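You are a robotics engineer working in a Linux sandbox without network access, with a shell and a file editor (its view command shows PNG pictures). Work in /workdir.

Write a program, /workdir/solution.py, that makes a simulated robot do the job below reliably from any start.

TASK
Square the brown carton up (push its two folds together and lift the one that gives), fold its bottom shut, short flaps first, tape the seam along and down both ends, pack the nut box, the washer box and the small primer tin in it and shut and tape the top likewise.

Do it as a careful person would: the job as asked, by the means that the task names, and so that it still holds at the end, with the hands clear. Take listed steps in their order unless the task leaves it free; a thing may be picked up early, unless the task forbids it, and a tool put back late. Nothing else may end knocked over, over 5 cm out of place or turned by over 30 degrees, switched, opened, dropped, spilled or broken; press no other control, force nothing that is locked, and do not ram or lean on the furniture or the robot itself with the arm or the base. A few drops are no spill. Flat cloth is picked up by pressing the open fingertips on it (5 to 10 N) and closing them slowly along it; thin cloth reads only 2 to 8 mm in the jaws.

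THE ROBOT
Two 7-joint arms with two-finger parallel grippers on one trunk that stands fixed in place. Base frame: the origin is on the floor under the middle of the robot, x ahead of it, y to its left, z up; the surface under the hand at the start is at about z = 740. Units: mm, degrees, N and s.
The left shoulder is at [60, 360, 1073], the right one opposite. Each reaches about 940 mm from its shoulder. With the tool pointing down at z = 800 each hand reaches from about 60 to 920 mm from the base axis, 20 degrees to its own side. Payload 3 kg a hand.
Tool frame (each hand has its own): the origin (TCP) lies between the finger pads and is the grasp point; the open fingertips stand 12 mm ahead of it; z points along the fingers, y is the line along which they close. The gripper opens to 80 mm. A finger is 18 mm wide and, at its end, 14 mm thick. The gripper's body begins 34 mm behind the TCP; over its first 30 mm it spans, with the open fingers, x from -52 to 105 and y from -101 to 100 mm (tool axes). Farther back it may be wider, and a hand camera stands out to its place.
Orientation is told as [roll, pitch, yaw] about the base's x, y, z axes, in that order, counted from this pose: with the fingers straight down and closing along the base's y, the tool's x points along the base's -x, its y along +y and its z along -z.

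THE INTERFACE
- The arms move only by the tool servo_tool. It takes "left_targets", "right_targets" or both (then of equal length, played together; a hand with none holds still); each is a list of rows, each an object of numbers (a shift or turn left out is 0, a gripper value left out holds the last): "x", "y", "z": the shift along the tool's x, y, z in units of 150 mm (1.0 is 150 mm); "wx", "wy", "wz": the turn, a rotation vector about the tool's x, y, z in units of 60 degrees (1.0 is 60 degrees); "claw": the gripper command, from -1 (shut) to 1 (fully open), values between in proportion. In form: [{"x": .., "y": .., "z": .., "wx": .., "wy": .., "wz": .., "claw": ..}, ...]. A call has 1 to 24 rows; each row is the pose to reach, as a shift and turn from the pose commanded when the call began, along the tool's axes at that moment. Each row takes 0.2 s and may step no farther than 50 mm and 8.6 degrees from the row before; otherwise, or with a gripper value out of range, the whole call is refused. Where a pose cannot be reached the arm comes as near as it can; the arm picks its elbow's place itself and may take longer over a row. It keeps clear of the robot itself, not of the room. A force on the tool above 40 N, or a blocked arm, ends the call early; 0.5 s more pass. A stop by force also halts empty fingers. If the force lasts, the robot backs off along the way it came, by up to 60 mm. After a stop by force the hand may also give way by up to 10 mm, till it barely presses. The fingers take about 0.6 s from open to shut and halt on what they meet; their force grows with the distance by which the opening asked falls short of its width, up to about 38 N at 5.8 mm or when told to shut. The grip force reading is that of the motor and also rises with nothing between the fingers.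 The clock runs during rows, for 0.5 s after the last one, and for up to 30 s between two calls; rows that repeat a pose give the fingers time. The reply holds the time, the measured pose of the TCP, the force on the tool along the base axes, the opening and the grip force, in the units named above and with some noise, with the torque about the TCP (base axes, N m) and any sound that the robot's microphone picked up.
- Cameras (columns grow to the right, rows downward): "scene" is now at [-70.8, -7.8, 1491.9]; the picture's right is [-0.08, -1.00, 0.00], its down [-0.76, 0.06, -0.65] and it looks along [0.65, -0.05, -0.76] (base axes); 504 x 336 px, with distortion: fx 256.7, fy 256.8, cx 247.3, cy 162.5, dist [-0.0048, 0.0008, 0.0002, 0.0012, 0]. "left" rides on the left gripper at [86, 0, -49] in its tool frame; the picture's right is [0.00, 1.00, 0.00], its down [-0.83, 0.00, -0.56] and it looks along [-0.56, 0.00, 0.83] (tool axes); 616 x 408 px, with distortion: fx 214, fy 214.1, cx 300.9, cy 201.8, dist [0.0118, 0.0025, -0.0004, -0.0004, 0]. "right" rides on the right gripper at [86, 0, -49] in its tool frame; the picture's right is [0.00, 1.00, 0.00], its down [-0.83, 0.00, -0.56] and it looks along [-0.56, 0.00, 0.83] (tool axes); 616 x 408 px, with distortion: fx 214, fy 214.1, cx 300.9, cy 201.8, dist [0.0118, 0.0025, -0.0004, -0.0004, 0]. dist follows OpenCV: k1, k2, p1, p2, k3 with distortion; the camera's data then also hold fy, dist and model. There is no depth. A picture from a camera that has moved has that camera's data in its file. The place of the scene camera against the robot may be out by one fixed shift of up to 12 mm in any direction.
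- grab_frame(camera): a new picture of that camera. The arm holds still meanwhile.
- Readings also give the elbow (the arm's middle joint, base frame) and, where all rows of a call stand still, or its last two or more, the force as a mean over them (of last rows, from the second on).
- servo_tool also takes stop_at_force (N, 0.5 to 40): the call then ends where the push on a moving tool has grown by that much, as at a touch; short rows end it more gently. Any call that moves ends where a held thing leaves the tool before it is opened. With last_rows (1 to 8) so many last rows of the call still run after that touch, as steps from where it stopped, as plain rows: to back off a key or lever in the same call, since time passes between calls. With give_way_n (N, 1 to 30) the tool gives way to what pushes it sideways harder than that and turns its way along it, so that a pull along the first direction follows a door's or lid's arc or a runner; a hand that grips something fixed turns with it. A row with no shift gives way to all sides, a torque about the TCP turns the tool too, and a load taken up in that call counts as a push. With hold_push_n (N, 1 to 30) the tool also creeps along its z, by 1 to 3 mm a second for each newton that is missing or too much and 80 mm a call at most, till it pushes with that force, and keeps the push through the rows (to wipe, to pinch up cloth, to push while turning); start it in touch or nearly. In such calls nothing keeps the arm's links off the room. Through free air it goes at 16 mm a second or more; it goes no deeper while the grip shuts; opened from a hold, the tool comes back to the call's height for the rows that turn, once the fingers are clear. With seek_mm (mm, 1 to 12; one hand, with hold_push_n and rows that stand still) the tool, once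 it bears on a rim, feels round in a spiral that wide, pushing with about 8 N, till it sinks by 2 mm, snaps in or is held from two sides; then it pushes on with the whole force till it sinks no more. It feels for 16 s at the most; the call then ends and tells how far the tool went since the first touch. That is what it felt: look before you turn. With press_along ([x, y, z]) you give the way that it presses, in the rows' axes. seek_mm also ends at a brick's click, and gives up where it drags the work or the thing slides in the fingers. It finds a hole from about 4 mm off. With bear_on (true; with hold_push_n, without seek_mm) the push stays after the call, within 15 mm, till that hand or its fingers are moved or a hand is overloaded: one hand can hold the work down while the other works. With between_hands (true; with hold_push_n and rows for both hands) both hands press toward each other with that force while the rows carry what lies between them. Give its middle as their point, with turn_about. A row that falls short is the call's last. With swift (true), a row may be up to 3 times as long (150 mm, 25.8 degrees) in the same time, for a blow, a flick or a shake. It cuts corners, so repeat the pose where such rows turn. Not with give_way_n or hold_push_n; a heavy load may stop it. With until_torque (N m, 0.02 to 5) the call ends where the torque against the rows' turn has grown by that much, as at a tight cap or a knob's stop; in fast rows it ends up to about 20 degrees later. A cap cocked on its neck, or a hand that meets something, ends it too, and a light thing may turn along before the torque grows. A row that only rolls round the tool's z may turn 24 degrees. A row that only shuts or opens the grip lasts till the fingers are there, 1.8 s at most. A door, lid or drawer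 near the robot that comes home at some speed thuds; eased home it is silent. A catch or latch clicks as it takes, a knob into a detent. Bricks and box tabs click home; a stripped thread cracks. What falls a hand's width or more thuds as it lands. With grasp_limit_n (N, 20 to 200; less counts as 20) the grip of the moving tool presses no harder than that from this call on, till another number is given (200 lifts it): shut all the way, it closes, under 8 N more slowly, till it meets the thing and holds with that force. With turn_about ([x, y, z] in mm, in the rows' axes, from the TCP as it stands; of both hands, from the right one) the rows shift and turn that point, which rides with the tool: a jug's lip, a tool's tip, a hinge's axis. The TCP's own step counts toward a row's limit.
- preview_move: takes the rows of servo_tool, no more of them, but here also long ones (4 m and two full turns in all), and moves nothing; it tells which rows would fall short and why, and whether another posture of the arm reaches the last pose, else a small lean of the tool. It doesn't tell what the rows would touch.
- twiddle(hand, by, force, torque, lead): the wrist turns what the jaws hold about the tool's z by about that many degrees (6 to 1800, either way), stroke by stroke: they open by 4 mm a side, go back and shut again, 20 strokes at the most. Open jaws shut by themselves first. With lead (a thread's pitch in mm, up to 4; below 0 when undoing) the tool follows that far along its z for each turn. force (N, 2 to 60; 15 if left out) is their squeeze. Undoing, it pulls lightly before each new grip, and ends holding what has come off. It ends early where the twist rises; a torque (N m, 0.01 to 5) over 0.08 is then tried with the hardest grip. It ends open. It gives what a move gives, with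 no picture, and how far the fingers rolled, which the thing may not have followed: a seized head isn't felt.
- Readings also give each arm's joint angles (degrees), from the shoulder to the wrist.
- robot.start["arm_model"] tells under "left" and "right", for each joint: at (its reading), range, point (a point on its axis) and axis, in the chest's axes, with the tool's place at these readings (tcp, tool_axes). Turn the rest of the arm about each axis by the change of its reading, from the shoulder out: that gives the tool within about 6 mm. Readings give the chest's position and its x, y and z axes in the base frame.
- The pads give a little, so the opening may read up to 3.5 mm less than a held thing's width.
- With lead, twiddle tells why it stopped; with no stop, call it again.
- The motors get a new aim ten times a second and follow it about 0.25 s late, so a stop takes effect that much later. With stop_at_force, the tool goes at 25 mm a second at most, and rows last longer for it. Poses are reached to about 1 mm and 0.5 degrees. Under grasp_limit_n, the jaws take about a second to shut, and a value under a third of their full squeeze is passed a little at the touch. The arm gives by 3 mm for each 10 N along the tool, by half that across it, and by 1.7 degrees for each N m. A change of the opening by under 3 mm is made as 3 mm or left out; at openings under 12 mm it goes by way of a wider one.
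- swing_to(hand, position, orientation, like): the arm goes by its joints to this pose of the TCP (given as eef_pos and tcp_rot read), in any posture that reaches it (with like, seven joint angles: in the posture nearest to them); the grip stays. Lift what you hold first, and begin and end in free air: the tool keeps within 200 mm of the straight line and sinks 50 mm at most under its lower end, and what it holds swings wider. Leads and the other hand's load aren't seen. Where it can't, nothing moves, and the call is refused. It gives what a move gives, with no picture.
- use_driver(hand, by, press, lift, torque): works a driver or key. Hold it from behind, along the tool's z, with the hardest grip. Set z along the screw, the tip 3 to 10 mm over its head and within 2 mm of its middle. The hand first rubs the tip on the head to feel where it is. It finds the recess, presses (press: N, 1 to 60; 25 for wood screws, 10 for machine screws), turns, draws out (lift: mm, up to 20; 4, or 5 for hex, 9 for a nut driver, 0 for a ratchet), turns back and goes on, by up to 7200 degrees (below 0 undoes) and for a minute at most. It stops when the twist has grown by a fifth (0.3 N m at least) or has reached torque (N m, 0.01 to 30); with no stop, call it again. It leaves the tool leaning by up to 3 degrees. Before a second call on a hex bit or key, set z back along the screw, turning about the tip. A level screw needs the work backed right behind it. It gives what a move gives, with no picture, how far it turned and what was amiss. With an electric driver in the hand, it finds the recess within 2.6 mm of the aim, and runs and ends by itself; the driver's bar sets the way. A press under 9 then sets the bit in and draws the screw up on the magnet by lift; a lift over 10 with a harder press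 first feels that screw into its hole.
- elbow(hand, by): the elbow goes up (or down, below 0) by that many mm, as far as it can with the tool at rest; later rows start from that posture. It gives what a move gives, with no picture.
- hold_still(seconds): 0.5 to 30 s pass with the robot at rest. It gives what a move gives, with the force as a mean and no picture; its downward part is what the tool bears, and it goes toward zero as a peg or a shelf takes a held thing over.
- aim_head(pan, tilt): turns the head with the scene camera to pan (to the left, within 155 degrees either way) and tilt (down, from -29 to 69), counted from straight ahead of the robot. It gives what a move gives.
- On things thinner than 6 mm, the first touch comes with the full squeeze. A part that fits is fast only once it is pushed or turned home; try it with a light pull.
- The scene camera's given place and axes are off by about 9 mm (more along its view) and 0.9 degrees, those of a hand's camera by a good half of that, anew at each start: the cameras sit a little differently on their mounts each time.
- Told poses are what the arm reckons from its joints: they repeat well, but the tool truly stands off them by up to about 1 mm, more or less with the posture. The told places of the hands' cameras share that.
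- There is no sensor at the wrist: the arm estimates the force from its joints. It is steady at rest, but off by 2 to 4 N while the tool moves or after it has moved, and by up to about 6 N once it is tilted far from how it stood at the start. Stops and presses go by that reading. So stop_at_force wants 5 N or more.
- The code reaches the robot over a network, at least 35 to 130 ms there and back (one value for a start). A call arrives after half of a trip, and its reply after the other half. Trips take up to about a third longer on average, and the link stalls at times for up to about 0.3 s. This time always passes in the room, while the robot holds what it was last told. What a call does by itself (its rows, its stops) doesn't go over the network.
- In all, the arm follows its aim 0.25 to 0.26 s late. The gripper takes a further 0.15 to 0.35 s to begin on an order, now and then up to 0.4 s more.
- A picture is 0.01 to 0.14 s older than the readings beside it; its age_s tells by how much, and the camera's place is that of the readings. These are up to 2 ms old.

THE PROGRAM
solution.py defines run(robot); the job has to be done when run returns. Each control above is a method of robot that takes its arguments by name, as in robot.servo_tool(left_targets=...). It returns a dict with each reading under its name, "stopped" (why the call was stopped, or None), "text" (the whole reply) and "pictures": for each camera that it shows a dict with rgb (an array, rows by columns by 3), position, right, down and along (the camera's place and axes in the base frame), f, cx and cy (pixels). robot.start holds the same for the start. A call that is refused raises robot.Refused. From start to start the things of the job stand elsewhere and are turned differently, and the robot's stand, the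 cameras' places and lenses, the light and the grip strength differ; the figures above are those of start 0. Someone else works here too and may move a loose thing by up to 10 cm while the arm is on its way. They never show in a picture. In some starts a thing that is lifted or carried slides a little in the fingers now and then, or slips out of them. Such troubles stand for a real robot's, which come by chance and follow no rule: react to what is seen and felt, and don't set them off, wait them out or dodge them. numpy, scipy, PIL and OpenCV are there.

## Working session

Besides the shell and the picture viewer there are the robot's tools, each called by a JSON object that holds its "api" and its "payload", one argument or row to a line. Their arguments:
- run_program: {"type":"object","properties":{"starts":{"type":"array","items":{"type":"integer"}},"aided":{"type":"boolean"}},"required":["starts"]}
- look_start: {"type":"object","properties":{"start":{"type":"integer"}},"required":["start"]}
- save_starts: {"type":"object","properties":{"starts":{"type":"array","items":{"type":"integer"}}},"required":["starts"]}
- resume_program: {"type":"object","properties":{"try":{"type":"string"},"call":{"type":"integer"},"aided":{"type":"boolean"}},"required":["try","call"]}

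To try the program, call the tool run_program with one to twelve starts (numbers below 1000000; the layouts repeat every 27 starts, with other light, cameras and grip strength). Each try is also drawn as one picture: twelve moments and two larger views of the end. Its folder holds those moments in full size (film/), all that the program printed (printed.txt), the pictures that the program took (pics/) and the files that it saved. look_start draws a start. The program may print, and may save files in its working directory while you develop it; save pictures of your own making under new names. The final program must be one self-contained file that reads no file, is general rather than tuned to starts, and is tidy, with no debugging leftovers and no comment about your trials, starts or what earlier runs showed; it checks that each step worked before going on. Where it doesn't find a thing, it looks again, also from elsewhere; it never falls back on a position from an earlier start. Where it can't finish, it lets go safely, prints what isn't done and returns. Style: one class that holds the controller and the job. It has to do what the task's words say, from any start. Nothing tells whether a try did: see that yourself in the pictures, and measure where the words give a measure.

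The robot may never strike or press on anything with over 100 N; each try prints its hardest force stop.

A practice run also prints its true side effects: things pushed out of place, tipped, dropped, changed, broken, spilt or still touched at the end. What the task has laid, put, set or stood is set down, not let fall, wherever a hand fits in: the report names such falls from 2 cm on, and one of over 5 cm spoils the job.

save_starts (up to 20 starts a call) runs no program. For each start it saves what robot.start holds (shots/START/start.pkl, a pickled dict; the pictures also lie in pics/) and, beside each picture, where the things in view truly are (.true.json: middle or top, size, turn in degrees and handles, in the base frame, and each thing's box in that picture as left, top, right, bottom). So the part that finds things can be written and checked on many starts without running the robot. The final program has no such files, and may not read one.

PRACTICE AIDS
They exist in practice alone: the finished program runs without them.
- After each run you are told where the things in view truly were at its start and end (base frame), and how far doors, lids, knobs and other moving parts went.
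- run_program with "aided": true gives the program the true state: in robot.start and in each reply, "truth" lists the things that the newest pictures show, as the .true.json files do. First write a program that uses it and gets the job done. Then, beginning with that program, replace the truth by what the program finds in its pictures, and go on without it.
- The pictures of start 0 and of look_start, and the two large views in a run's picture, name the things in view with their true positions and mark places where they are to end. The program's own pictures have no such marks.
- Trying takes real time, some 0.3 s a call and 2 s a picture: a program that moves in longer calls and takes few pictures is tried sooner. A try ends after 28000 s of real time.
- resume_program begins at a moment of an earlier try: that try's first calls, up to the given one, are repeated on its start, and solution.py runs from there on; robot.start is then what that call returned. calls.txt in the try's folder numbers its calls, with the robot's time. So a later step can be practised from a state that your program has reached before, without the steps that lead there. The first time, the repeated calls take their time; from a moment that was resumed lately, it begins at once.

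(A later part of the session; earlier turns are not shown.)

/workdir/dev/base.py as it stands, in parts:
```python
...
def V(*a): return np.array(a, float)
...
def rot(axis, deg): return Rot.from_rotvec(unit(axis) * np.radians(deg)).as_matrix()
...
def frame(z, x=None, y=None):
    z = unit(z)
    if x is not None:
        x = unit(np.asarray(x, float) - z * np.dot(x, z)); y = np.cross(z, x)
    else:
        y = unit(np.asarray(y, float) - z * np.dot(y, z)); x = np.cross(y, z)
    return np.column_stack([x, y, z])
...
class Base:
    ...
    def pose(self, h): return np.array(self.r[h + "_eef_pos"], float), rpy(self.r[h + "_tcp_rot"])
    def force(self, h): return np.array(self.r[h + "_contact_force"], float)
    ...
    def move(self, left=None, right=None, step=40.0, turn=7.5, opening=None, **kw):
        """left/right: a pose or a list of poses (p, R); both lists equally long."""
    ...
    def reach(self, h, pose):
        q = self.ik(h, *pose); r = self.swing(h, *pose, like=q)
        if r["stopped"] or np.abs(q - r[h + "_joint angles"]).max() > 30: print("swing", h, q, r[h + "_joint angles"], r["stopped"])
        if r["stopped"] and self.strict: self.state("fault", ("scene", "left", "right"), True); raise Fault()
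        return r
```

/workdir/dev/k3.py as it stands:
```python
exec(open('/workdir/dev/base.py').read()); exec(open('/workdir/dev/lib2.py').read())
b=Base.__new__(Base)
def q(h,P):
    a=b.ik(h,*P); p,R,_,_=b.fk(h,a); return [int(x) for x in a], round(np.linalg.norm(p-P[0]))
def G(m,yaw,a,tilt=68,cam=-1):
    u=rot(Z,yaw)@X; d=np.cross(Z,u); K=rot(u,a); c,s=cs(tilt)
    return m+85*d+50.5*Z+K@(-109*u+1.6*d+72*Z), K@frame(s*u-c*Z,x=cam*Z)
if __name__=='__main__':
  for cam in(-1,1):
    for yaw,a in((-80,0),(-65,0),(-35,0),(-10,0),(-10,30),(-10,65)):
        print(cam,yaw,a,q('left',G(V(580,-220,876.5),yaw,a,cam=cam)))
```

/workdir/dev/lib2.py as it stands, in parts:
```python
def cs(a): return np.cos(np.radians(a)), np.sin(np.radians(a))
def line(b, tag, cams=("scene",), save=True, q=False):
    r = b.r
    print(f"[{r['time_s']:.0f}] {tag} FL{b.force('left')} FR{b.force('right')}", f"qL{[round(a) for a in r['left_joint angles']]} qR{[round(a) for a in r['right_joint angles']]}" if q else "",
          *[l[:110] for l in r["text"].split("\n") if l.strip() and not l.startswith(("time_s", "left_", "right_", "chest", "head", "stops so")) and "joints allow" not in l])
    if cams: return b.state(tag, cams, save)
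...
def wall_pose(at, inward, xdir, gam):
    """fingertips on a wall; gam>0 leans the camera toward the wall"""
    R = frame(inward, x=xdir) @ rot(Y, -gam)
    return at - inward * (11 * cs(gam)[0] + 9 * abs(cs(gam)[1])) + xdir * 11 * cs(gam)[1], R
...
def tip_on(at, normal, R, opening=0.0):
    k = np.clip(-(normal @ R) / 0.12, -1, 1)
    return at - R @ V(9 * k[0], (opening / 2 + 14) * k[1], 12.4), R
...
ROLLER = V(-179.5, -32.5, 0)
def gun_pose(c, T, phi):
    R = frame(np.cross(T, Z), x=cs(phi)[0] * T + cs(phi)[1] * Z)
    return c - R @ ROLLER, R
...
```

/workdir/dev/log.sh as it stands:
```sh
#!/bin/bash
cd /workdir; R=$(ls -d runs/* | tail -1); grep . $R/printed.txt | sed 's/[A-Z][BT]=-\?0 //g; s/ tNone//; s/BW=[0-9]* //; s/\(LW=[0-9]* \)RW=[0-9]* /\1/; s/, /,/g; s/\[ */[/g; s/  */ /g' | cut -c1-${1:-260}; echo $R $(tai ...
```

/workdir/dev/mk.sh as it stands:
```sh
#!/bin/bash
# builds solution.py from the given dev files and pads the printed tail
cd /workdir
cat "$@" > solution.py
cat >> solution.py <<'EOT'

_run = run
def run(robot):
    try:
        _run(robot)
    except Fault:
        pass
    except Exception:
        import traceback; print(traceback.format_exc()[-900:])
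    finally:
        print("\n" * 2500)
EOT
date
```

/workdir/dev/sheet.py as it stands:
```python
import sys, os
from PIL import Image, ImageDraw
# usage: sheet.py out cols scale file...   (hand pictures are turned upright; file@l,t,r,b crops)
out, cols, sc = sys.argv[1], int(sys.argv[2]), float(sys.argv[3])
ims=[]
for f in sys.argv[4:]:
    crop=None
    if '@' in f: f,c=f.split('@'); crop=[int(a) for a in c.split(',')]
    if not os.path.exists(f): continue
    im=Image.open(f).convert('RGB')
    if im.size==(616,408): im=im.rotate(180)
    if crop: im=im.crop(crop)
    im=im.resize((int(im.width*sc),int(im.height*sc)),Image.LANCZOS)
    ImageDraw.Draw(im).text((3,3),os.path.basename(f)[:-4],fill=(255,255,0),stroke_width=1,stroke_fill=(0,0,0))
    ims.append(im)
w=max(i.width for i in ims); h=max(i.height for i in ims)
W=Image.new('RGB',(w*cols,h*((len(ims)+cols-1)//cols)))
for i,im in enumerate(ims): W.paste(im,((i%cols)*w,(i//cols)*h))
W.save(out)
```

```bash
cd /workdir; dev/log.sh
```

```text
 TRUE gun: BB=35 FB=46 LB=87 RB=87 BT=1 FT=2 LW=90 | carton:[565,-309,876] y-2.0 t90 inside:[569,-222,921] y-2.0
[118] gun FL[1.9 -0.9 1.2] FR[0.6 0.8 -4.9] qL[55,8,15,122,-86,66,-76] qR[-30,9,-1,114,0,56,-32]
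 TRUE gun: BB=35 FB=46 LB=87 RB=87 FT=2 LW=90 | carton:[565,-309,876] y-2.0 t90 inside:[569,-222,921] y-2.0 gun:[599,-647,1018] y1.0 t1
solution.py:298: UserWarning: Gimbal lock detected. Setting third angle to zero since it is not possible to uniquely determine all angles.
 b.reach("right",C(150,60,90,-180)); line(b,"gun_up",("scene",),q=True)
[122] gun_up FL[0.2 -0.3 1.5] FR[-0.2 3.8 -6.4] qL[55,8,15,122,-86,66,-76] qR[-26,39,5,73,80,108,67]
 TRUE gun_up: BB=35 FB=46 LB=87 RB=87 FT=2 LW=90 | carton:[565,-309,876] y-2.0 t90 inside:[569,-222,921] y-2.0 gun:[763,-409,1132] y62.0 t91
[128] p35 FL[0.3 -0.2 6.9] FR[0.9 4.2 -5.7] 
 TRUE p35: BB=51 FB=51 LB=87 RB=87 FT=2 LW=90 | carton:[565,-309,877] y-2.0 t90 inside:[569,-222,921] y-2.0 gun:[763,-409,1132] y72.0 t91
[130] p0 FL[-0.5 3.1 12.1] FR[1.1 3.9 -5.6] qL[54,37,0,85,0,58,52] qR[-26,39,5,73,80,108,67]
 TRUE p0: BB=89 FB=89 LB=90 RB=90 FT=1 LW=90 | carton:[566,-310,876] y-2.0 t90 inside:[569,-224,921] y-2.0 gun:[763,-409,1132] y71.0 t91
[133] t_pre FL[-0.2 2.7 11.5] FR[-0.1 3.9 -4.8] qL[54,37,0,85,0,58,52] qR[-12,51,10,70,81,89,80]
 TRUE t_pre: BB=90 FB=90 LB=90 RB=90 BT=1 FT=1 LW=90 | carton:[566,-310,876] y-2.0 t90 inside:[569,-223,921] y-2.0 gun:[813,-231,995] y177.0 t90
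 roller [148.2 -0.4 -50.5] [0.2,-0.12,0.25] 22.0
[134] t_touch FL[-0.9 2.1 11.9] FR[6.1 3.4 -6. ] qL[54,37,0,85,0,58,52] qR[-13,48,10,76,81,89,76] heard: rip
 TRUE t_touch: BB=90 FB=90 LB=90 RB=90 BT=1 FT=1 LW=90 | carton:[565,-310,877] y-2.0 t90 inside:[568,-224,921] y-2.0 gun:[797,-231,997] y177.0 t90
 roller [134.9 -1.3 -51.7] [0.45,-1.02,0.29] 22.1
[136] t_up FL[0.5 1.4 11.2] FR[3.1 3.4 -5.4] qL[54,37,0,85,0,58,52] qR[-14,44,11,76,81,90,80] heard: rip,rip
 TRUE t_up: BB=90 FB=90 LB=90 RB=90 BT=1 FT=1 LW=90 | carton:[566,-310,876] y-2.0 t90 inside:[569,-224,921] y-2.0 gun:[796,-230,1047] y178.0 t90
 roller [132.4 -1.3 -0.3] [0.21,-0.72,-0.14] 22.1
[139] t_corner FL[0.6 1.8 10.4] FR[1.7 3. -0.5] qL[54,37,0,85,0,58,52] qR[-14,33,9,90,84,90,73] heard: rip
 TRUE t_corner: BB=90 FB=90 LB=90 RB=90 BT=2 LW=90 | carton:[565,-310,876] y-2.0 t90 inside:[569,-223,921] y-2.0 gun:[752,-228,1062] y177.0 t90
 roller [95.8 0.3 9.9] [0.19,0.12,0.42] 22.0
[141] t_50 FL[0.5 2.1 10.1] FR[2.8 4.4 2.9] qL[54,37,0,85,0,58,52] qR[-15,22,9,106,84,92,63] heard: rip
 TRUE t_50: BB=90 FB=90 LB=90 RB=90 BT=2 LW=90 | carton:[565,-310,876] y-2.0 t90 inside:[569,-223,921] y-2.0 gun:[691,-226,1069] y178.0 t90
 roller [46.7 -0.5 10. ] [0.24,0.15,0.21] 22.0
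[143] t_off FL[1.1 0.1 0.2] FR[2.1 3.7 1.5] qL[54,32,0,79,0,68,52] qR[-15,22,9,106,84,91,64]
 TRUE t_off: BB=90 FB=90 LB=90 BT=2 LW=90 | carton:[565,-310,876] y-2.0 t90 inside:[569,-223,921] y-2.0 gun:[691,-226,1069] y178.0 t90
 roller [45.8 -0.7 10. ] [0.19,0.16,0.29] 22.0
[146] t_look FL[0.7 1.1 -0.6] FR[0.9 3.8 1.6] qL[41,7,5,115,7,40,-21] qR[-15,22,9,106,84,91,64]
 TRUE t_look: BB=90 FB=90 LB=90 BT=2 LW=90 | carton:[565,-310,876] y-2.0 t90 inside:[569,-223,921] y-2.0 gun:[691,-226,1069] y178.0 t90
 roller [45.4 -0.9 10. ] [0.11,0.14,0.24] 22.0
[152] t_end FL[1.3 2.5 0.7] FR[1.3 3.9 5.3] qL[41,7,5,114,7,40,-21] qR[-18,-21,6,156,84,99,24]
 TRUE t_end: BB=90 FB=90 LB=90 BT=2 FT=1 LW=90 | carton:[560,-310,881] y-2.0 t90 inside:[561,-223,926] y-2.0 gun:[444,-217,1091] y-2.0 t90
 roller [-123.5 0.3 10.2] [0.19,-0.55,0.02] 22.0
runs/027_start6 124 152.4 s grab_frame 06:23:55
```

```bash
cd /workdir; python3 dev/sheet.py /tmp/s.png 3 0.9 runs/027_start6/{gun_r,p0_l,t_corner_l,t_off_l,t_look_l,t_end_l,t_touch_s,t_50_s,t_end_s}.png
```

```text
(no output)
```

View /tmp/s.png

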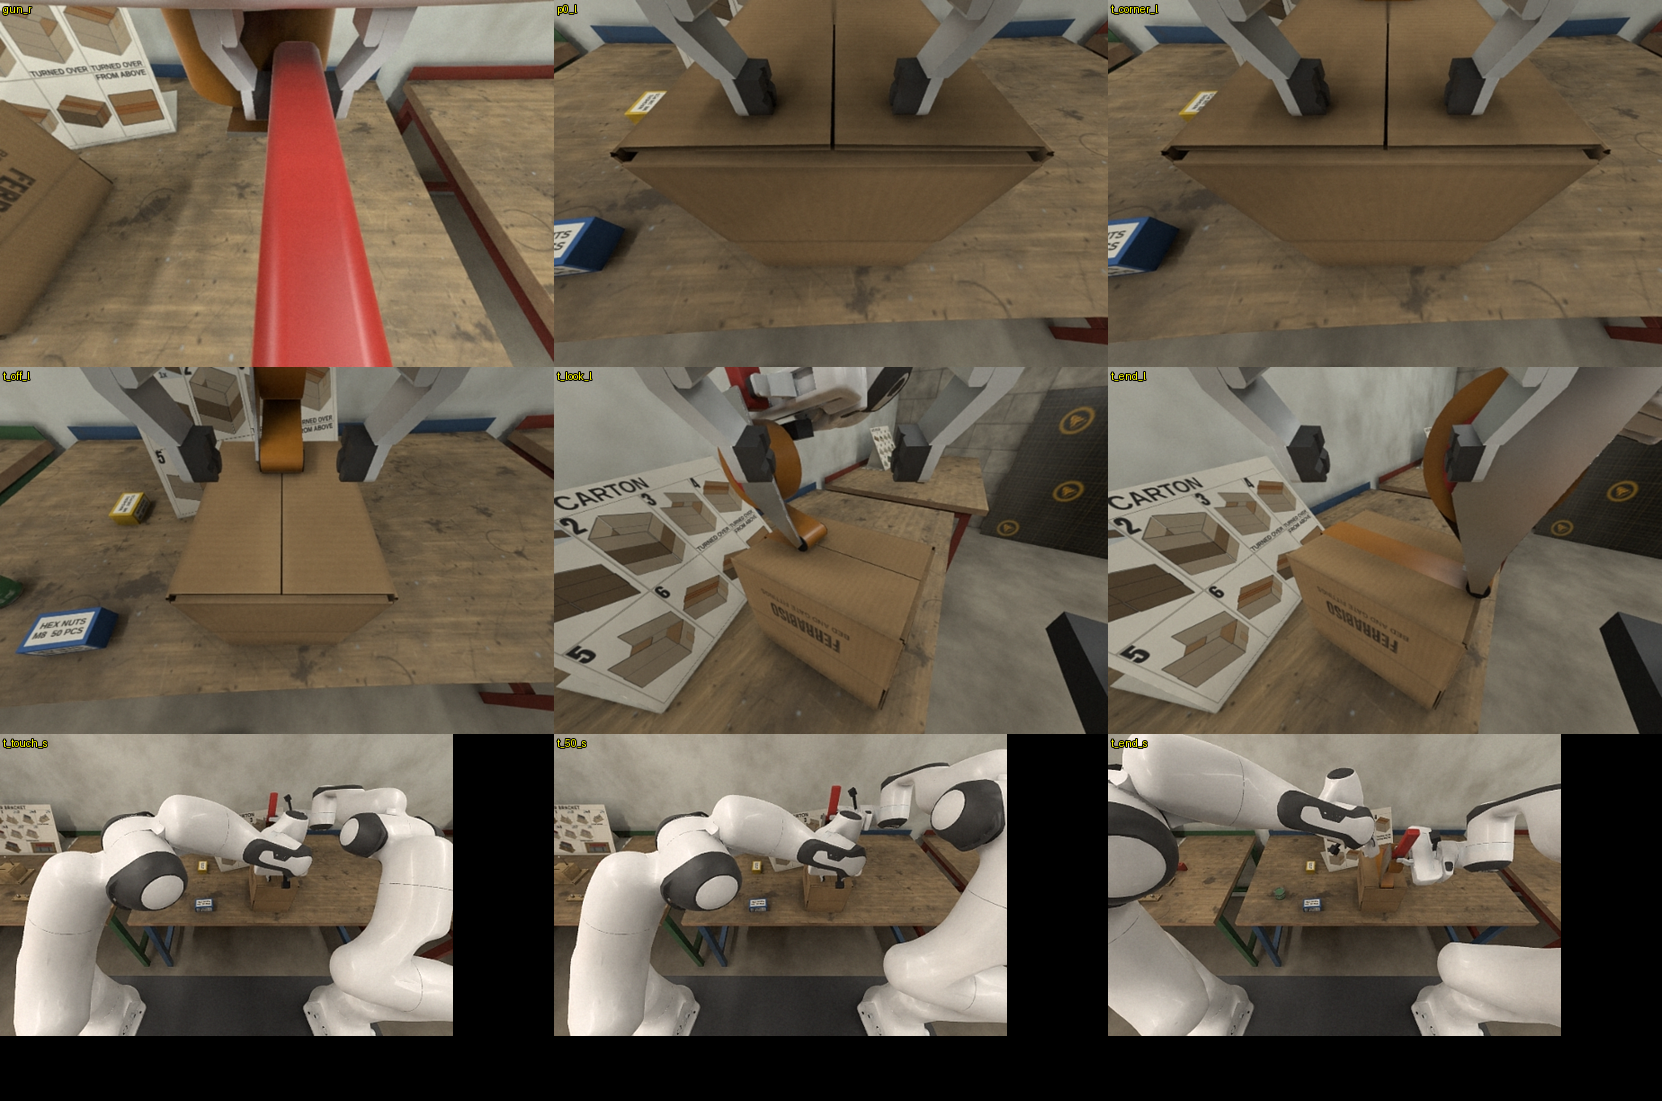

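```bash
cd /workdir; tail -8 runs/027_start6/calls.txt; cat > dev/p5.py <<'E'
def run(robot):
    b = Base(robot); b.mute = (); b.strict = False
    m = V(569, -223, 876.5); u = rot(Z, -2) @ X; d = np.cross(Z, u); T = -u
    def C(s, h, phi, side=0): return gun_pose(m + s * u + side * d + (53.8 + h) * Z, T, phi)
    b.cmd["right"] = gun_pose(V(569, -222, 876.5) + 50 * u + 60.8 * Z, T, 100)
    def ln(tag): line(b, tag, ("left", "scene"), q=True); p, R = b.pose("right"); r = p + R @ ROLLER - m; print("   roller", V(r @ u, r @ d, r[2] - 53.8), b.r["right_ft_torque"], b.r["right_opening"])
    R = rot(u, -35) @ frame(-Z, x=d)
    def H(h): return tip_on(m + 40 * u + 66 * d + (53.8 + h) * Z, Z, R)
    b.reach("left", H(60)); b.move(left=H(-6), step=10, opening=60); ln("hold")
    b.move(right=[C(-40, 7, 80), C(-123, 7, 50)], step=12); ln("t_end")
    b.move(right=[C(-123.3 - 8 * cs(a)[1], 7 * cs(a)[0], 50 - a / 6) for a in (30, 60, 90)], step=8); ln("t_c2")
    b.move(right=C(-131, -60, 35), step=8); ln("t_down")
    for phi in (45, 52, 60, 68):
        b.move(right=C(-131, -60, phi), step=8); ln(f"cut{phi}")
E
dev/mk.sh dev/base.py dev/lib2.py dev/p5.py
```

```text
117 143.0 s grab_frame
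118 145.5 s swing_to
119 145.6 s grab_frame
120 145.7 s grab_frame
121 151.1 s servo_tool
122 152.2 s servo_tool
123 152.3 s grab_frame
124 152.4 s grab_frame
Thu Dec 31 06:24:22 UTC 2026
```

{"api": "resume_program", "payload": {
  "try": "027_start6",
  "call": 120,
  "aided": true
}}

```text
start 6: the program ran to its end; ended at 151 s after 6 calls; force stops 0; side effects: parcel back bottom is still touched; picture: runs/028_start6/film.png
truly, at the start (base frame, mm): brown carton middle [597.0, -196.0, 742.0], turned -75.0 degrees; nut box middle [475.0, 95.0, 759.0], turned -86.0 degrees; brown carton inside top [554.0, -207.0, 828.0], turned -75.0 degrees; washer box middle [745.0, 122.0, 756.0], turned 1.0 degrees; small primer tin middle [546.0, 265.0, 760.0], turned 28.0 degrees; brown carton back bottom flap middle [550.0, -384.0, 752.0], turned to 0.0 degrees (shut 90.0, open 0.0); brown carton back wall middle [641.0, -360.0, 752.0], turned to 178.0 degrees (shut 90.0, open 0.0); brown carton front bottom flap middle [507.0, -220.0, 742.0], turned to 0.0 degrees (shut 90.0, open 0.0); brown carton back top flap middle [732.0, -336.0, 752.0], turned to 0.0 degrees (shut 90.0, open 0.0); brown carton left bottom flap middle [501.0, -185.0, 749.0], turned to 0.0 degrees (shut 90.0, open 0.0); brown carton left wall middle [588.0, -162.0, 749.0], turned to 2.0 degrees (shut 90.0, open 0.0); red tape gun middle [599.0, -646.0, 769.0], turned 1.0 degrees; brown carton front top flap middle [688.0, -171.0, 742.0], turned to 0.0 degrees (shut 90.0, open 0.0); brown carton left top flap middle [675.0, -139.0, 749.0], turned to 0.0 degrees (shut 90.0, open 0.0)
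truly, at the end (base frame, mm): nut box middle [475.0, 95.0, 759.0], turned -86.0 degrees; brown carton inside top [568.0, -219.0, 921.0], turned -2.0 degrees; washer box middle [745.0, 122.0, 756.0], turned 1.0 degrees; small primer tin middle [546.0, 265.0, 760.0], turned 28.0 degrees; brown carton back bottom flap middle [570.0, -175.0, 928.0], turned to 88.8 degrees (shut 90.0, open 0.0); brown carton right bottom flap middle [647.0, -221.0, 923.0], turned to 89.7 degrees (shut 90.0, open 0.0); brown carton back wall middle [572.0, -132.0, 876.0], turned to 90.3 degrees (shut 90.0, open 0.0); brown carton front bottom flap middle [567.0, -271.0, 954.0], turned to 52.0 degrees (shut 90.0, open 0.0); brown carton right wall middle [690.0, -222.0, 876.0], turned to 89.7 degrees (shut 90.0, open 0.0); brown carton left bottom flap middle [490.0, -216.0, 923.0], turned to 89.7 degrees (shut 90.0, open 0.0); brown carton back top flap middle [572.0, -135.0, 783.0], turned to 4.7 degrees (shut 90.0, open 0.0); brown carton left wall middle [447.0, -214.0, 876.0], turned to 89.7 degrees (shut 90.0, open 0.0); brown carton right top flap middle [690.0, -223.0, 786.0], turned to 0.0 degrees (shut 90.0, open 0.0); brown carton left top flap middle [447.0, -215.0, 786.0], turned to 0.0 degrees (shut 90.0, open 0.0); red tape gun middle [533.0, -725.0, 767.0], turned 79.0 degrees; carton leaflet middle [875.0, -157.0, 873.0], turned -73.0 degrees
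truly, parts that move: brown carton back bottom flap turns from 90 (shut) to 0 (open) degrees: 0 at the start, 0 to 89.9 on the way, 88.8 at the end; brown carton back wall turns from 90 (shut) to 0 (open) degrees: 178 at the start, 90 to 178 on the way, 90.3 at the end; brown carton front bottom flap turns from 90 (shut) to 0 (open) degrees: 0 at the start, 0 to 89.7 on the way, 52 at the end; brown carton back top flap turns from 90 (shut) to 0 (open) degrees: 0 at the start, 0 to 4.7 on the way, 4.7 at the end; brown carton left bottom flap turns from 90 (shut) to 0 (open) degrees: 0 at the start, 0 to 89.7 on the way, 89.7 at the end; brown carton left wall turns from 90 (shut) to 0 (open) degrees: 2 at the start, 2 to 90 on the way, 89.7 at the end; brown carton front top flap turns from 90 (shut) to 0 (open) degrees: 0 at the start, 0 to 1.5 on the way, 0.2 at the end; brown carton left top flap turns from 90 (shut) to 0 (open) degrees: 0 at the start, 0 to 0 on the way, 0 at the end
```

```bash
cd /workdir; dev/log.sh
```

```text
[146] hold FL[-2.1 0.5 8.5] FR[0.2 1.3 -1.7] qL[32,37,10,92,39,36,-82] qR[-31,39,-3,98,2,45,-20]
 TRUE hold: BB=88 FB=52 LB=90 RB=90 BT=5 LW=90 | carton:[566,-305,876] y-2.0 t90 inside:[568,-219,921] y-2.0 gun:[533,-725,767] y79.0 t176
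 roller [235. -575.9 -96.1] [-0.17,0.05,-0.05] 0.0
Traceback (most recent call last):
 File "solution.py",line 311,in run
 _run(robot)
 ~~~~^^^^^^^
 File "solution.py",line 302,in run
 b.move(right=[C(-40,7,80),C(-123,7,50)],step=12); ln("t_end")
 ~~~~~~^^^^^^^^^^^^^^^^^^^^^^^^^^^^^^^^^^^^^^^^^^^^^^^^
 File "solution.py",line 88,in move
 r = self.note(self.robot.servo_tool(**args,**kw))
 ~~~~~~~~~~~~~~~~~~~~~^^^^^^^^^^^^^^
Refused: row 1 steps farther than a row can; nothing moved
runs/028_start6 125 151.3 s servo_tool 06:25:18
```

```bash
cd /workdir; paste <(sed -n 84,104p runs/027_start6/calls.txt) <(sed -n 84,104p runs/028_start6/calls.txt); ls runs/028_start6 runs/028_start6/film; ls runs/028_start6/pics | head -50 | tr '\n' ' '
```

```text
84 108.7 s grab_frame	84 108.7 s grab_frame
85 108.8 s grab_frame	85 108.8 s grab_frame
86 108.8 s grab_frame	86 108.8 s grab_frame
87 111.7 s swing_to	87 111.7 s swing_to
88 113.7 s servo_tool	88 113.7 s servo_tool
89 115.3 s servo_tool	89 115.3 s servo_tool
90 117.8 s servo_tool	90 117.8 s servo_tool
91 117.9 s grab_frame	91 117.9 s grab_frame
92 121.7 s swing_to	92 119.2 s swing_to
93 121.7 s grab_frame	93 119.3 s grab_frame
94 125.4 s swing_to	94 123.0 s swing_to
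95 126.8 s servo_tool	95 124.3 s servo_tool
96 128.3 s servo_tool	96 125.9 s servo_tool
97 128.4 s grab_frame	97 126.0 s grab_frame
98 130.2 s servo_tool	98 127.8 s servo_tool
99 130.2 s grab_frame	99 127.8 s grab_frame
100 132.8 s servo_tool	100 130.2 s servo_tool
101 132.8 s grab_frame	101 130.3 s grab_frame
102 132.9 s grab_frame	102 130.3 s grab_frame
103 134.3 s servo_tool	103 131.7 s servo_tool
104 134.3 s grab_frame	104 131.8 s grab_frame
runs/028_start6:
calls.txt
film
film.png
hold_l.json
hold_l.png
hold_s.json
hold_s.png
pics
printed.txt
solution.py

runs/028_start6/film:
00_109s.png
01_115s.png
02_115s.png
03_123s.png
04_130s.png
05_130s.png
06_138s.png
07_138s.png
08_142s.png
09_147s.png
10_147s.png
11_151s.png
148_scene.json 148_scene.png 151_left.json 151_left.png 152_scene.json 152_scene.png 
```

View /workdir/runs/028_start6/film.png

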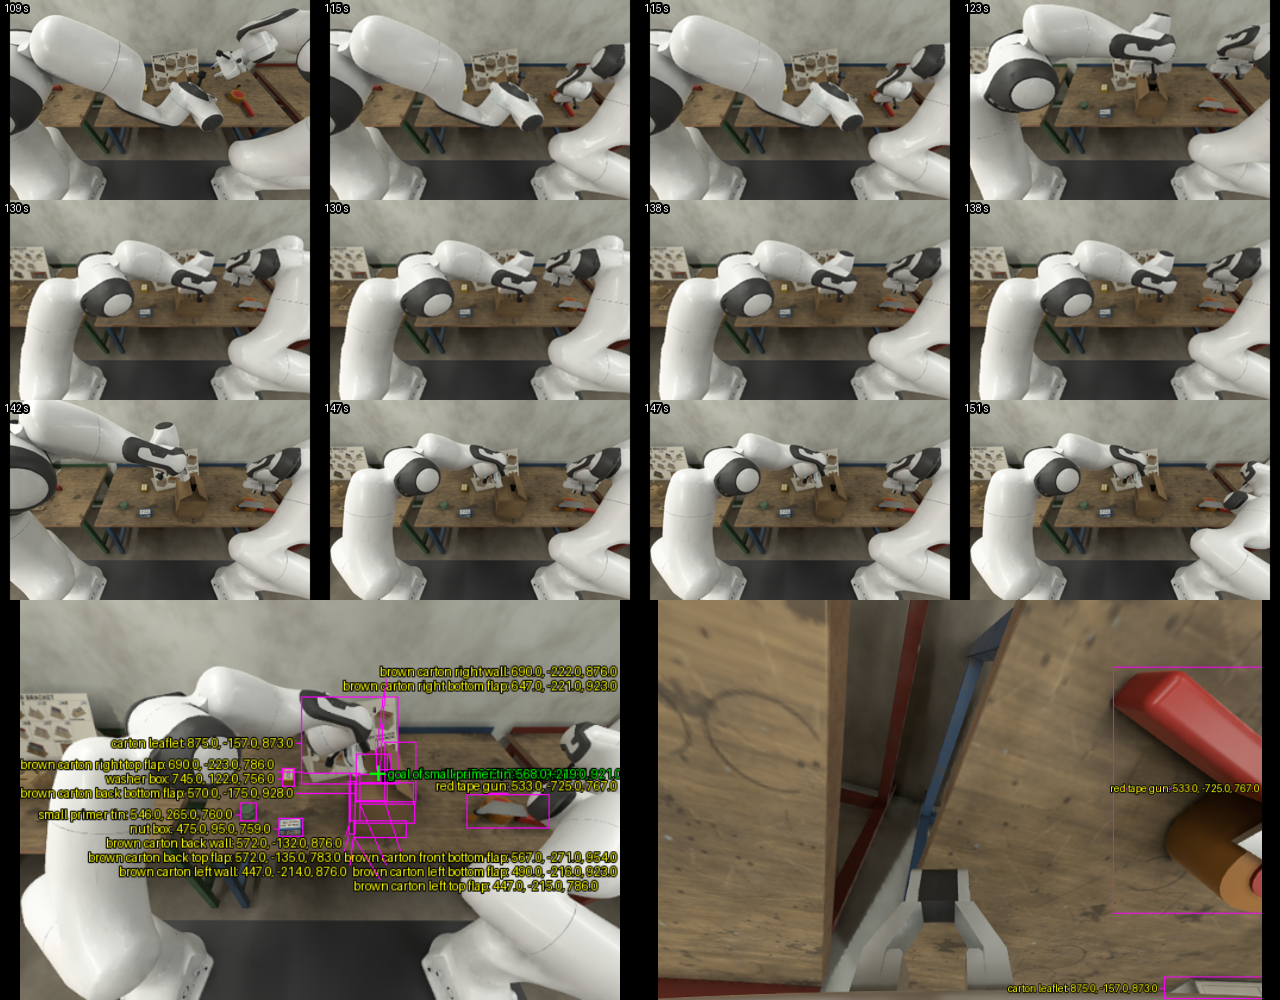

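```bash
cd /workdir; cat > dev/p6.py <<'E'
def run(robot):
    b = Base(robot); b.mute = (); b.strict = False
    m = V(569, -222, 876.5); u = rot(Z, -2) @ X; d = np.cross(Z, u); T = -u
    def C(s, h, phi, side=0): return gun_pose(m + s * u + side * d + (53.8 + h) * Z, T, phi)
    def rel(tag):
        t = {t["name"]: t for t in robot.grab_frame(camera="right")["truth"]}.get("red tape gun")
        p, R = b.pose("right")
        print(b.r["time_s"], tag, t and (R.T @ (t["centre"] - p), R.T @ (t["handles"][0] - p)), b.r["right_opening"], b.r["right_grip_force"], b.r["right_ft_torque"], b.force("right"), b.r["stopped"])
    home = b.cmd["right"]; rel("start")
    for k in range(3):
        b.reach("right", C(150, 60, 90, -180)); rel("up")
        if b.r["stopped"]: print(b.r["text"]); return
        b.reach("right", home); rel("home")
        if b.r["stopped"]: print(b.r["text"]); return
E
dev/mk.sh dev/base.py dev/lib2.py dev/p6.py
```

```text
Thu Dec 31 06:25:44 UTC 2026
```

{"api": "resume_program", "payload": {
  "try": "027_start6",
  "call": 90,
  "aided": true
}}

```text
start 6: the program ran to its end; ended at 141 s after 13 calls; force stops 0; side effects: parcel gun is still touched; picture: runs/029_start6/film.png
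truly, at the start (base frame, mm): brown carton middle [597.0, -196.0, 742.0], turned -75.0 degrees; nut box middle [475.0, 95.0, 759.0], turned -86.0 degrees; brown carton inside top [554.0, -207.0, 828.0], turned -75.0 degrees; washer box middle [745.0, 122.0, 756.0], turned 1.0 degrees; small primer tin middle [546.0, 265.0, 760.0], turned 28.0 degrees; brown carton back bottom flap middle [550.0, -384.0, 752.0], turned to 0.0 degrees (shut 90.0, open 0.0); brown carton back wall middle [641.0, -360.0, 752.0], turned to 178.0 degrees (shut 90.0, open 0.0); brown carton front bottom flap middle [507.0, -220.0, 742.0], turned to 0.0 degrees (shut 90.0, open 0.0); brown carton back top flap middle [732.0, -336.0, 752.0], turned to 0.0 degrees (shut 90.0, open 0.0); brown carton left bottom flap middle [501.0, -185.0, 749.0], turned to 0.0 degrees (shut 90.0, open 0.0); brown carton left wall middle [588.0, -162.0, 749.0], turned to 2.0 degrees (shut 90.0, open 0.0); red tape gun middle [599.0, -646.0, 769.0], turned 1.0 degrees; brown carton front top flap middle [688.0, -171.0, 742.0], turned to 0.0 degrees (shut 90.0, open 0.0); brown carton left top flap middle [675.0, -139.0, 749.0], turned to 0.0 degrees (shut 90.0, open 0.0)
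truly, at the end (base frame, mm): brown carton middle [565.0, -309.0, 876.0], turned -2.0 degrees; brown carton inside top [569.0, -222.0, 921.0], turned -2.0 degrees; washer box middle [745.0, 122.0, 756.0], turned 1.0 degrees; small primer tin middle [546.0, 265.0, 760.0], turned 28.0 degrees; red tape gun middle [599.0, -647.0, 1019.0], turned 1.0 degrees; brown carton left bottom flap middle [490.0, -218.0, 926.0], turned to 86.9 degrees (shut 90.0, open 0.0); brown carton back bottom flap middle [571.0, -160.0, 963.0], turned to 35.0 degrees (shut 90.0, open 0.0); brown carton left wall middle [447.0, -217.0, 876.0], turned to 90.0 degrees (shut 90.0, open 0.0); brown carton front bottom flap middle [567.0, -277.0, 957.0], turned to 46.3 degrees (shut 90.0, open 0.0); brown carton back wall middle [572.0, -135.0, 876.0], turned to 90.0 degrees (shut 90.0, open 0.0); brown carton right bottom flap middle [647.0, -225.0, 925.0], turned to 87.1 degrees (shut 90.0, open 0.0); brown carton left top flap middle [447.0, -217.0, 787.0], turned to 0.0 degrees (shut 90.0, open 0.0); brown carton right wall middle [691.0, -227.0, 876.0], turned to 90.0 degrees (shut 90.0, open 0.0); brown carton front top flap middle [565.0, -308.0, 783.0], turned to 1.5 degrees (shut 90.0, open 0.0); brown carton right top flap middle [691.0, -227.0, 787.0], turned to 0.0 degrees (shut 90.0, open 0.0)
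truly, parts that move: brown carton back bottom flap turns from 90 (shut) to 0 (open) degrees: 0 at the start, 0 to 35 on the way, 35 at the end; brown carton back wall turns from 90 (shut) to 0 (open) degrees: 178 at the start, 90 to 178 on the way, 90 at the end; brown carton front bottom flap turns from 90 (shut) to 0 (open) degrees: 0 at the start, 0 to 46.3 on the way, 46.3 at the end; brown carton back top flap turns from 90 (shut) to 0 (open) degrees: 0 at the start, 0 to 0.9 on the way, 0.9 at the end; brown carton left bottom flap turns from 90 (shut) to 0 (open) degrees: 0 at the start, 0 to 86.9 on the way, 86.9 at the end; brown carton left wall turns from 90 (shut) to 0 (open) degrees: 2 at the start, 2 to 90 on the way, 90 at the end; brown carton front top flap turns from 90 (shut) to 0 (open) degrees: 0 at the start, 0 to 1.5 on the way, 1.5 at the end; brown carton left top flap turns from 90 (shut) to 0 (open) degrees: 0 at the start, 0 to 0 on the way, 0 at the end
```

```bash
cd /workdir; dev/log.sh
```

```text
117.8 start (array([-38.4, 16.6, 0.6]),array([54.8,-0.2,-0.8])) 22.0 31.0 [-0.2,0.44,-0.09] [0.6 0.8 -4.9] None
solution.py:303: UserWarning: Gimbal lock detected. Setting third angle to zero since it is not possible to uniquely determine all angles.
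 b.reach("right",C(150,60,90,-180)); rel("up")
121.6 up (array([-38.1, 17.6, 0.3]),array([55.9,-0.4,-0.3])) 22.0 31.1 [0.25,-0.19,-0.05] [0.2 4.4 -6.9] None
125.5 home (array([-38.7, 16.9, -0.1]),array([54.5,-0.1,-1.1])) 22.0 30.7 [-0.36,0.49,-0.07] [0.8 1.5 -4.6] None
129.3 up (array([-38. , 17. , 0.1]),array([56.1, 0.4,-0.1])) 22.0 31.1 [0.07,-0.14,0.02] [-0.5 3.9 -6. ] None
133.1 home (array([-38.9, 16.9, 0.1]),array([55.3,-0.3,-0.9])) 22.0 30.7 [-0.1,0.5,0.08] [0. 2. -3.4] None
136.9 up (array([-38.1, 17.7, 0.5]),array([55.9,-0.1,-1. ])) 22.0 31.0 [0.19,-0.12,-0.1] [-1.6 3.3 -6.8] None
140.7 home (array([-38.8, 16.9, -0.6]),array([55.4,-0.1,-0.9])) 22.0 30.8 [-0.19,0.4,-0.07] [0.4 1.7 -5. ] None
runs/029_start6 103 140.8 s grab_frame 06:26:43
```

```bash
cd /workdir; sed -i 's/^    m = V(569, -223/    print(robot.start["right_opening"]); assert robot.start["right_opening"] > 15\n    m = V(569, -223/' dev/p5.py; dev/mk.sh dev/base.py dev/lib2.py dev/p5.py
```

```text
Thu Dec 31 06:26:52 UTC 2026
```

{"api": "resume_program", "payload": {
  "try": "027_start6",
  "call": 119,
  "aided": true
}}

```text
start 6: the program ran to its end; ended at 168 s after 26 calls; force stops 0; side effects: parcel back bottom is still touched; parcel gun is still touched; picture: runs/030_start6/film.png
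truly, at the start (base frame, mm): brown carton middle [597.0, -196.0, 742.0], turned -75.0 degrees; nut box middle [475.0, 95.0, 759.0], turned -86.0 degrees; brown carton inside top [554.0, -207.0, 828.0], turned -75.0 degrees; washer box middle [745.0, 122.0, 756.0], turned 1.0 degrees; small primer tin middle [546.0, 265.0, 760.0], turned 28.0 degrees; brown carton back bottom flap middle [550.0, -384.0, 752.0], turned to 0.0 degrees (shut 90.0, open 0.0); brown carton back wall middle [641.0, -360.0, 752.0], turned to 178.0 degrees (shut 90.0, open 0.0); brown carton front bottom flap middle [507.0, -220.0, 742.0], turned to 0.0 degrees (shut 90.0, open 0.0); brown carton back top flap middle [732.0, -336.0, 752.0], turned to 0.0 degrees (shut 90.0, open 0.0); brown carton left bottom flap middle [501.0, -185.0, 749.0], turned to 0.0 degrees (shut 90.0, open 0.0); brown carton left wall middle [588.0, -162.0, 749.0], turned to 2.0 degrees (shut 90.0, open 0.0); red tape gun middle [599.0, -646.0, 769.0], turned 1.0 degrees; brown carton front top flap middle [688.0, -171.0, 742.0], turned to 0.0 degrees (shut 90.0, open 0.0); brown carton left top flap middle [675.0, -139.0, 749.0], turned to 0.0 degrees (shut 90.0, open 0.0)
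truly, at the end (base frame, mm): nut box middle [475.0, 95.0, 759.0], turned -86.0 degrees; brown carton inside top [592.0, -222.0, 921.0], turned 6.0 degrees; washer box middle [745.0, 122.0, 756.0], turned 1.0 degrees; small primer tin middle [546.0, 265.0, 760.0], turned 28.0 degrees; brown carton back bottom flap middle [588.0, -178.0, 927.0], turned to 90.2 degrees (shut 90.0, open 0.0); red tape gun middle [429.0, -217.0, 1021.0], turned 0.0 degrees; brown carton back wall middle [583.0, -135.0, 876.0], turned to 90.2 degrees (shut 90.0, open 0.0); brown carton front bottom flap middle [596.0, -265.0, 927.0], turned to 90.2 degrees (shut 90.0, open 0.0); brown carton right wall middle [713.0, -209.0, 876.0], turned to 89.8 degrees (shut 90.0, open 0.0); brown carton back top flap middle [583.0, -135.0, 783.0], turned to 0.1 degrees (shut 90.0, open 0.0); brown carton left wall middle [471.0, -234.0, 876.0], turned to 89.8 degrees (shut 90.0, open 0.0); brown carton left top flap middle [471.0, -234.0, 787.0], turned to 0.0 degrees (shut 90.0, open 0.0); carton leaflet middle [875.0, -157.0, 873.0], turned -73.0 degrees
truly, parts that move: brown carton back bottom flap turns from 90 (shut) to 0 (open) degrees: 0 at the start, 0 to 90.2 on the way, 90.2 at the end; brown carton back wall turns from 90 (shut) to 0 (open) degrees: 178 at the start, 90 to 178 on the way, 90.2 at the end; brown carton front bottom flap turns from 90 (shut) to 0 (open) degrees: 0 at the start, 0 to 90.2 on the way, 90.2 at the end; brown carton back top flap turns from 90 (shut) to 0 (open) degrees: 0 at the start, 0 to 1.7 on the way, 0.1 at the end; brown carton left bottom flap turns from 90 (shut) to 0 (open) degrees: 0 at the start, 0 to 90 on the way, 89.9 at the end; brown carton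 left wall turns from 90 (shut) to 0 (open) degrees: 2 at the start, 2 to 90 on the way, 89.8 at the end; brown carton front top flap turns from 90 (shut) to 0 (open) degrees: 0 at the start, 0 to 1.5 on the way, 0.5 at the end; brown carton left top flap turns from 90 (shut) to 0 (open) degrees: 0 at the start, 0 to 0 on the way, 0 at the end
```

```bash
cd /workdir; dev/log.sh
```

```text
22.0
[150] hold FL[-1.9 2.7 6.1] FR[1.1 3.4 1.9] qL[32,37,10,92,39,36,-82] qR[-15,22,9,106,84,91,64]
 TRUE hold: BB=90 FB=90 LB=90 RB=90 BT=2 LW=90 | gun:[691,-226,1069] y178.0 t90 inside:[569,-223,921] y-2.0
 roller [45.5 0.1 9.6] [0.09,0.14,0.27] 22.0
[157] t_end FL[-1.3 1.6 5.3] FR[1.2 3.3 -5.4] qL[32,37,10,92,39,36,-82] qR[-18,-30,3,167,81,100,3] heard: rip
 TRUE t_end: BB=90 FB=90 LB=90 BT=2 LW=90 | inside:[569,-223,921] y-2.0 gun:[392,-216,1078] y-2.0 t90
 roller [-127.8 0.2 5.6] [0.15,0.06,0.23] 22.0
[159] t_c2 FL[-2. -0.2 5.1] FR[0.4 3.8 -4.6] qL[32,37,10,92,39,36,-82] qR[-34,-35,17,174,82,108,-14] right hand out of reach,approached as far as the arm can: row 8 (row 8: joint 4 at its end (1 is at the shoul
 TRUE t_c2: BB=90 FB=90 LB=90 BT=1 LW=90 | inside:[569,-224,921] y-2.0 gun:[356,-215,1060] y-2.0 t90
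 roller [-132.6 -0.5 2.7] [-0.01,0.05,0.16] 22.0
[161] t_down FL[0.8 -0.3 5.4] FR[-3.6 4.8 -4. ] qL[32,37,10,91,39,36,-82] qR[-45,-19,30,173,81,104,-33] heard: rip
 TRUE t_down: BB=90 FB=90 BT=1 LW=90 | inside:[571,-223,921] y-2.0 gun:[351,-214,991] y-2.0 t90
 roller [-132.7 2. -61.6] [0.1,0.44,0.23] 22.1
[163] cut45 FL[0.9 0. 5.2] FR[-3.6 4.8 -5.7] qL[32,37,10,91,39,36,-82] qR[-44,-20,30,170,82,105,-19]
 TRUE cut45: BB=90 FB=90 BT=1 LW=90 | inside:[571,-223,921] y-1.0 gun:[373,-216,1005] y-2.0 t90
 roller [-132. 0.9 -60.1] [0.08,0.26,0.0] 22.1
[164] cut52 FL[2. -0.4 4.5] FR[-5.5 4.5 -6. ] qL[32,37,10,91,39,36,-82] qR[-44,-20,30,167,83,105,-9] heard: snap
 TRUE cut52: BB=90 FB=90 BT=2 LW=90 | inside:[571,-223,921] y-1.0 gun:[389,-216,1012] y-2.0 t90
 roller [-133.7 1.3 -60.4] [0.04,0.55,0.13] 22.1
[166] cut60 FL[3.9 0.1 4.4] FR[-8.7 2.6 -0.4] qL[32,37,10,91,39,36,-82] qR[-45,-18,32,163,84,105,1]
 TRUE cut60: BB=90 FB=90 LB=90 BT=1 LW=90 | inside:[580,-222,921] y2.0 gun:[408,-216,1018] y-1.0 t90
 roller [-133.6 2.1 -59.5] [0.21,0.45,0.2] 22.1
[167] cut68 FL[4.2 0.8 3.9] FR[-8.4 3.6 2.3] qL[32,37,10,91,39,36,-82] qR[-45,-14,32,159,84,103,10]
 TRUE cut68: BB=90 FB=90 LB=90 LW=90 | inside:[592,-222,921] y6.0 gun:[429,-217,1021] y0.0 t91
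 roller [-132.8 2.2 -58.3] [0.14,0.46,0.24] 22.1
runs/030_start6 145 167.5 s grab_frame 06:28:33
```

```bash
cd /workdir; cat > dev/k4.py <<'E'
exec(open('/workdir/dev/k3.py').read().split("if __name__")[0])
def flip_pose(m,yaw,a,sg,way):
    # a: 0..180 ; m: xy of the outline's middle
    K=rot(Z,yaw)@rot(Y,way*a)
    z=740+abs(cs(a)[0])*95.4+abs(cs(a)[1])*123.3+10
    gam=np.interp(a,[0,90,180],[-12,0,20])
    p,R=wall_pose(V(0,sg*88.3,16),-sg*Y,-Z,gam)
    return np.r_[m,z]+K@p,K@R
for m in (V(600,-200),V(580,-120),V(600,-300)):
  for way in(1,-1):
    print(m,way)
    for a in (0,45,90,135,180):
        print(' ',a,q('left',flip_pose(m,-3,a,1,way)),q('right',flip_pose(m,-3,a,-1,way)))
E
python3 dev/k4.py
```

```text
[ 600. -200.] 1
  0 ([21, 44, 8, 99, 99, 61, -145], 0) ([-29, 36, 16, 117, 68, 77, -150], 0)
  45 ([7, 46, 22, 96, 90, 63, -97], 0) ([-16, 34, 1, 112, 72, 94, -103], 0)
  90 ([5, 53, 25, 94, 94, 63, -59], 0) ([-17, 41, 2, 111, 77, 94, -63], 0)
  135 ([4, 45, 28, 101, 101, 51, -16], 0) ([-17, 31, 2, 120, 81, 85, -17], 0)
  180 ([22, 46, 8, 98, 95, 54, 37], 0) ([-12, 35, 0, 117, 72, 76, 27], 0)
[ 600. -200.] -1
  0 ([21, 44, 8, 99, 99, 61, -145], 0) ([-29, 36, 16, 117, 68, 77, -150], 0)
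  45 ([35, 37, -8, 107, 115, 73, -191], 0) ([-44, 32, 29, 124, 70, 78, -195], 0)
  90 ([82, 79, -63, 107, 164, 112, -209], 3) ([-87, 93, 69, 123, 0, 49, -200], 0)
  135 ([10, 45, 18, 98, 89, 65, 82], 0) ([-10, 35, -5, 114, 71, 96, 73], 0)
  180 ([22, 46, 8, 98, 95, 54, 37], 0) ([-12, 35, 0, 117, 72, 76, 27], 0)
[ 580. -120.] 1
  0 ([16, 38, 5, 111, 97, 67, -149], 0) ([-21, 32, 16, 124, 77, 72, -153], 0)
  45 ([1, 39, 19, 108, 88, 70, -100], 0) ([-9, 30, 2, 119, 79, 89, -105], 0)
  90 ([-1, 46, 22, 106, 92, 70, -62], 0) ([-10, 37, 3, 118, 84, 90, -66], 0)
  135 ([0, 37, 24, 114, 100, 60, -19], 0) ([-9, 27, 3, 127, 89, 80, -20], 0)
  180 ([17, 39, 6, 110, 94, 59, 31], 0) ([-4, 32, 1, 123, 80, 71, 25], 0)
[ 580. -120.] -1
  0 ([16, 38, 5, 111, 97, 67, -149], 0) ([-21, 32, 16, 124, 77, 72, -153], 0)
  45 ([29, 31, -8, 118, 110, 78, -195], 0) ([-25, 26, 19, 130, 83, 78, -199], 0)
  90 ([82, 81, -66, 119, 164, 124, -209], 5) ([-82, 95, 68, 131, -1, 37, -201], 0)
  135 ([5, 38, 16, 110, 87, 71, 77], 0) ([-4, 31, -2, 121, 77, 89, 72], 0)
  180 ([17, 39, 6, 110, 94, 59, 31], 0) ([-4, 32, 1, 123, 80, 71, 25], 0)
[ 600. -300.] 1
  0 ([27, 52, 11, 85, 101, 53, -140], 0) ([-38, 39, 15, 110, 58, 83, -148], 0)
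  45 ([24, 52, 13, 82, 98, 61, -92], 0) ([-26, 39, 0, 104, 65, 101, -101], 0)
  90 ([21, 58, 17, 80, 103, 61, -55], 0) ([-27, 45, 0, 103, 69, 101, -60], 0)
  135 ([13, 54, 31, 87, 101, 42, -14], 0) ([-26, 35, 0, 113, 72, 91, -15], 0)
  180 ([29, 54, 10, 83, 95, 46, 43], 0) ([-21, 38, -1, 110, 63, 83, 28], 0)
[ 600. -300.] -1
  0 ([27, 52, 11, 85, 101, 53, -140], 0) ([-38, 39, 15, 110, 58, 83, -148], 0)
  45 ([40, 45, -4, 93, 119, 64, -188], 0) ([-61, 39, 37, 117, 55, 79, -188], 0)
  90 ([81, 77, -59, 93, 163, 97, -209], 0) ([-91, 89, 68, 115, 0, 63, -201], 0)
  135 ([23, 52, 15, 84, 94, 60, 86], 0) ([-17, 39, -9, 105, 64, 104, 73], 0)
  180 ([29, 54, 10, 83, 95, 46, 43], 0) ([-21, 38, -1, 110, 63, 83, 28], 0)
```

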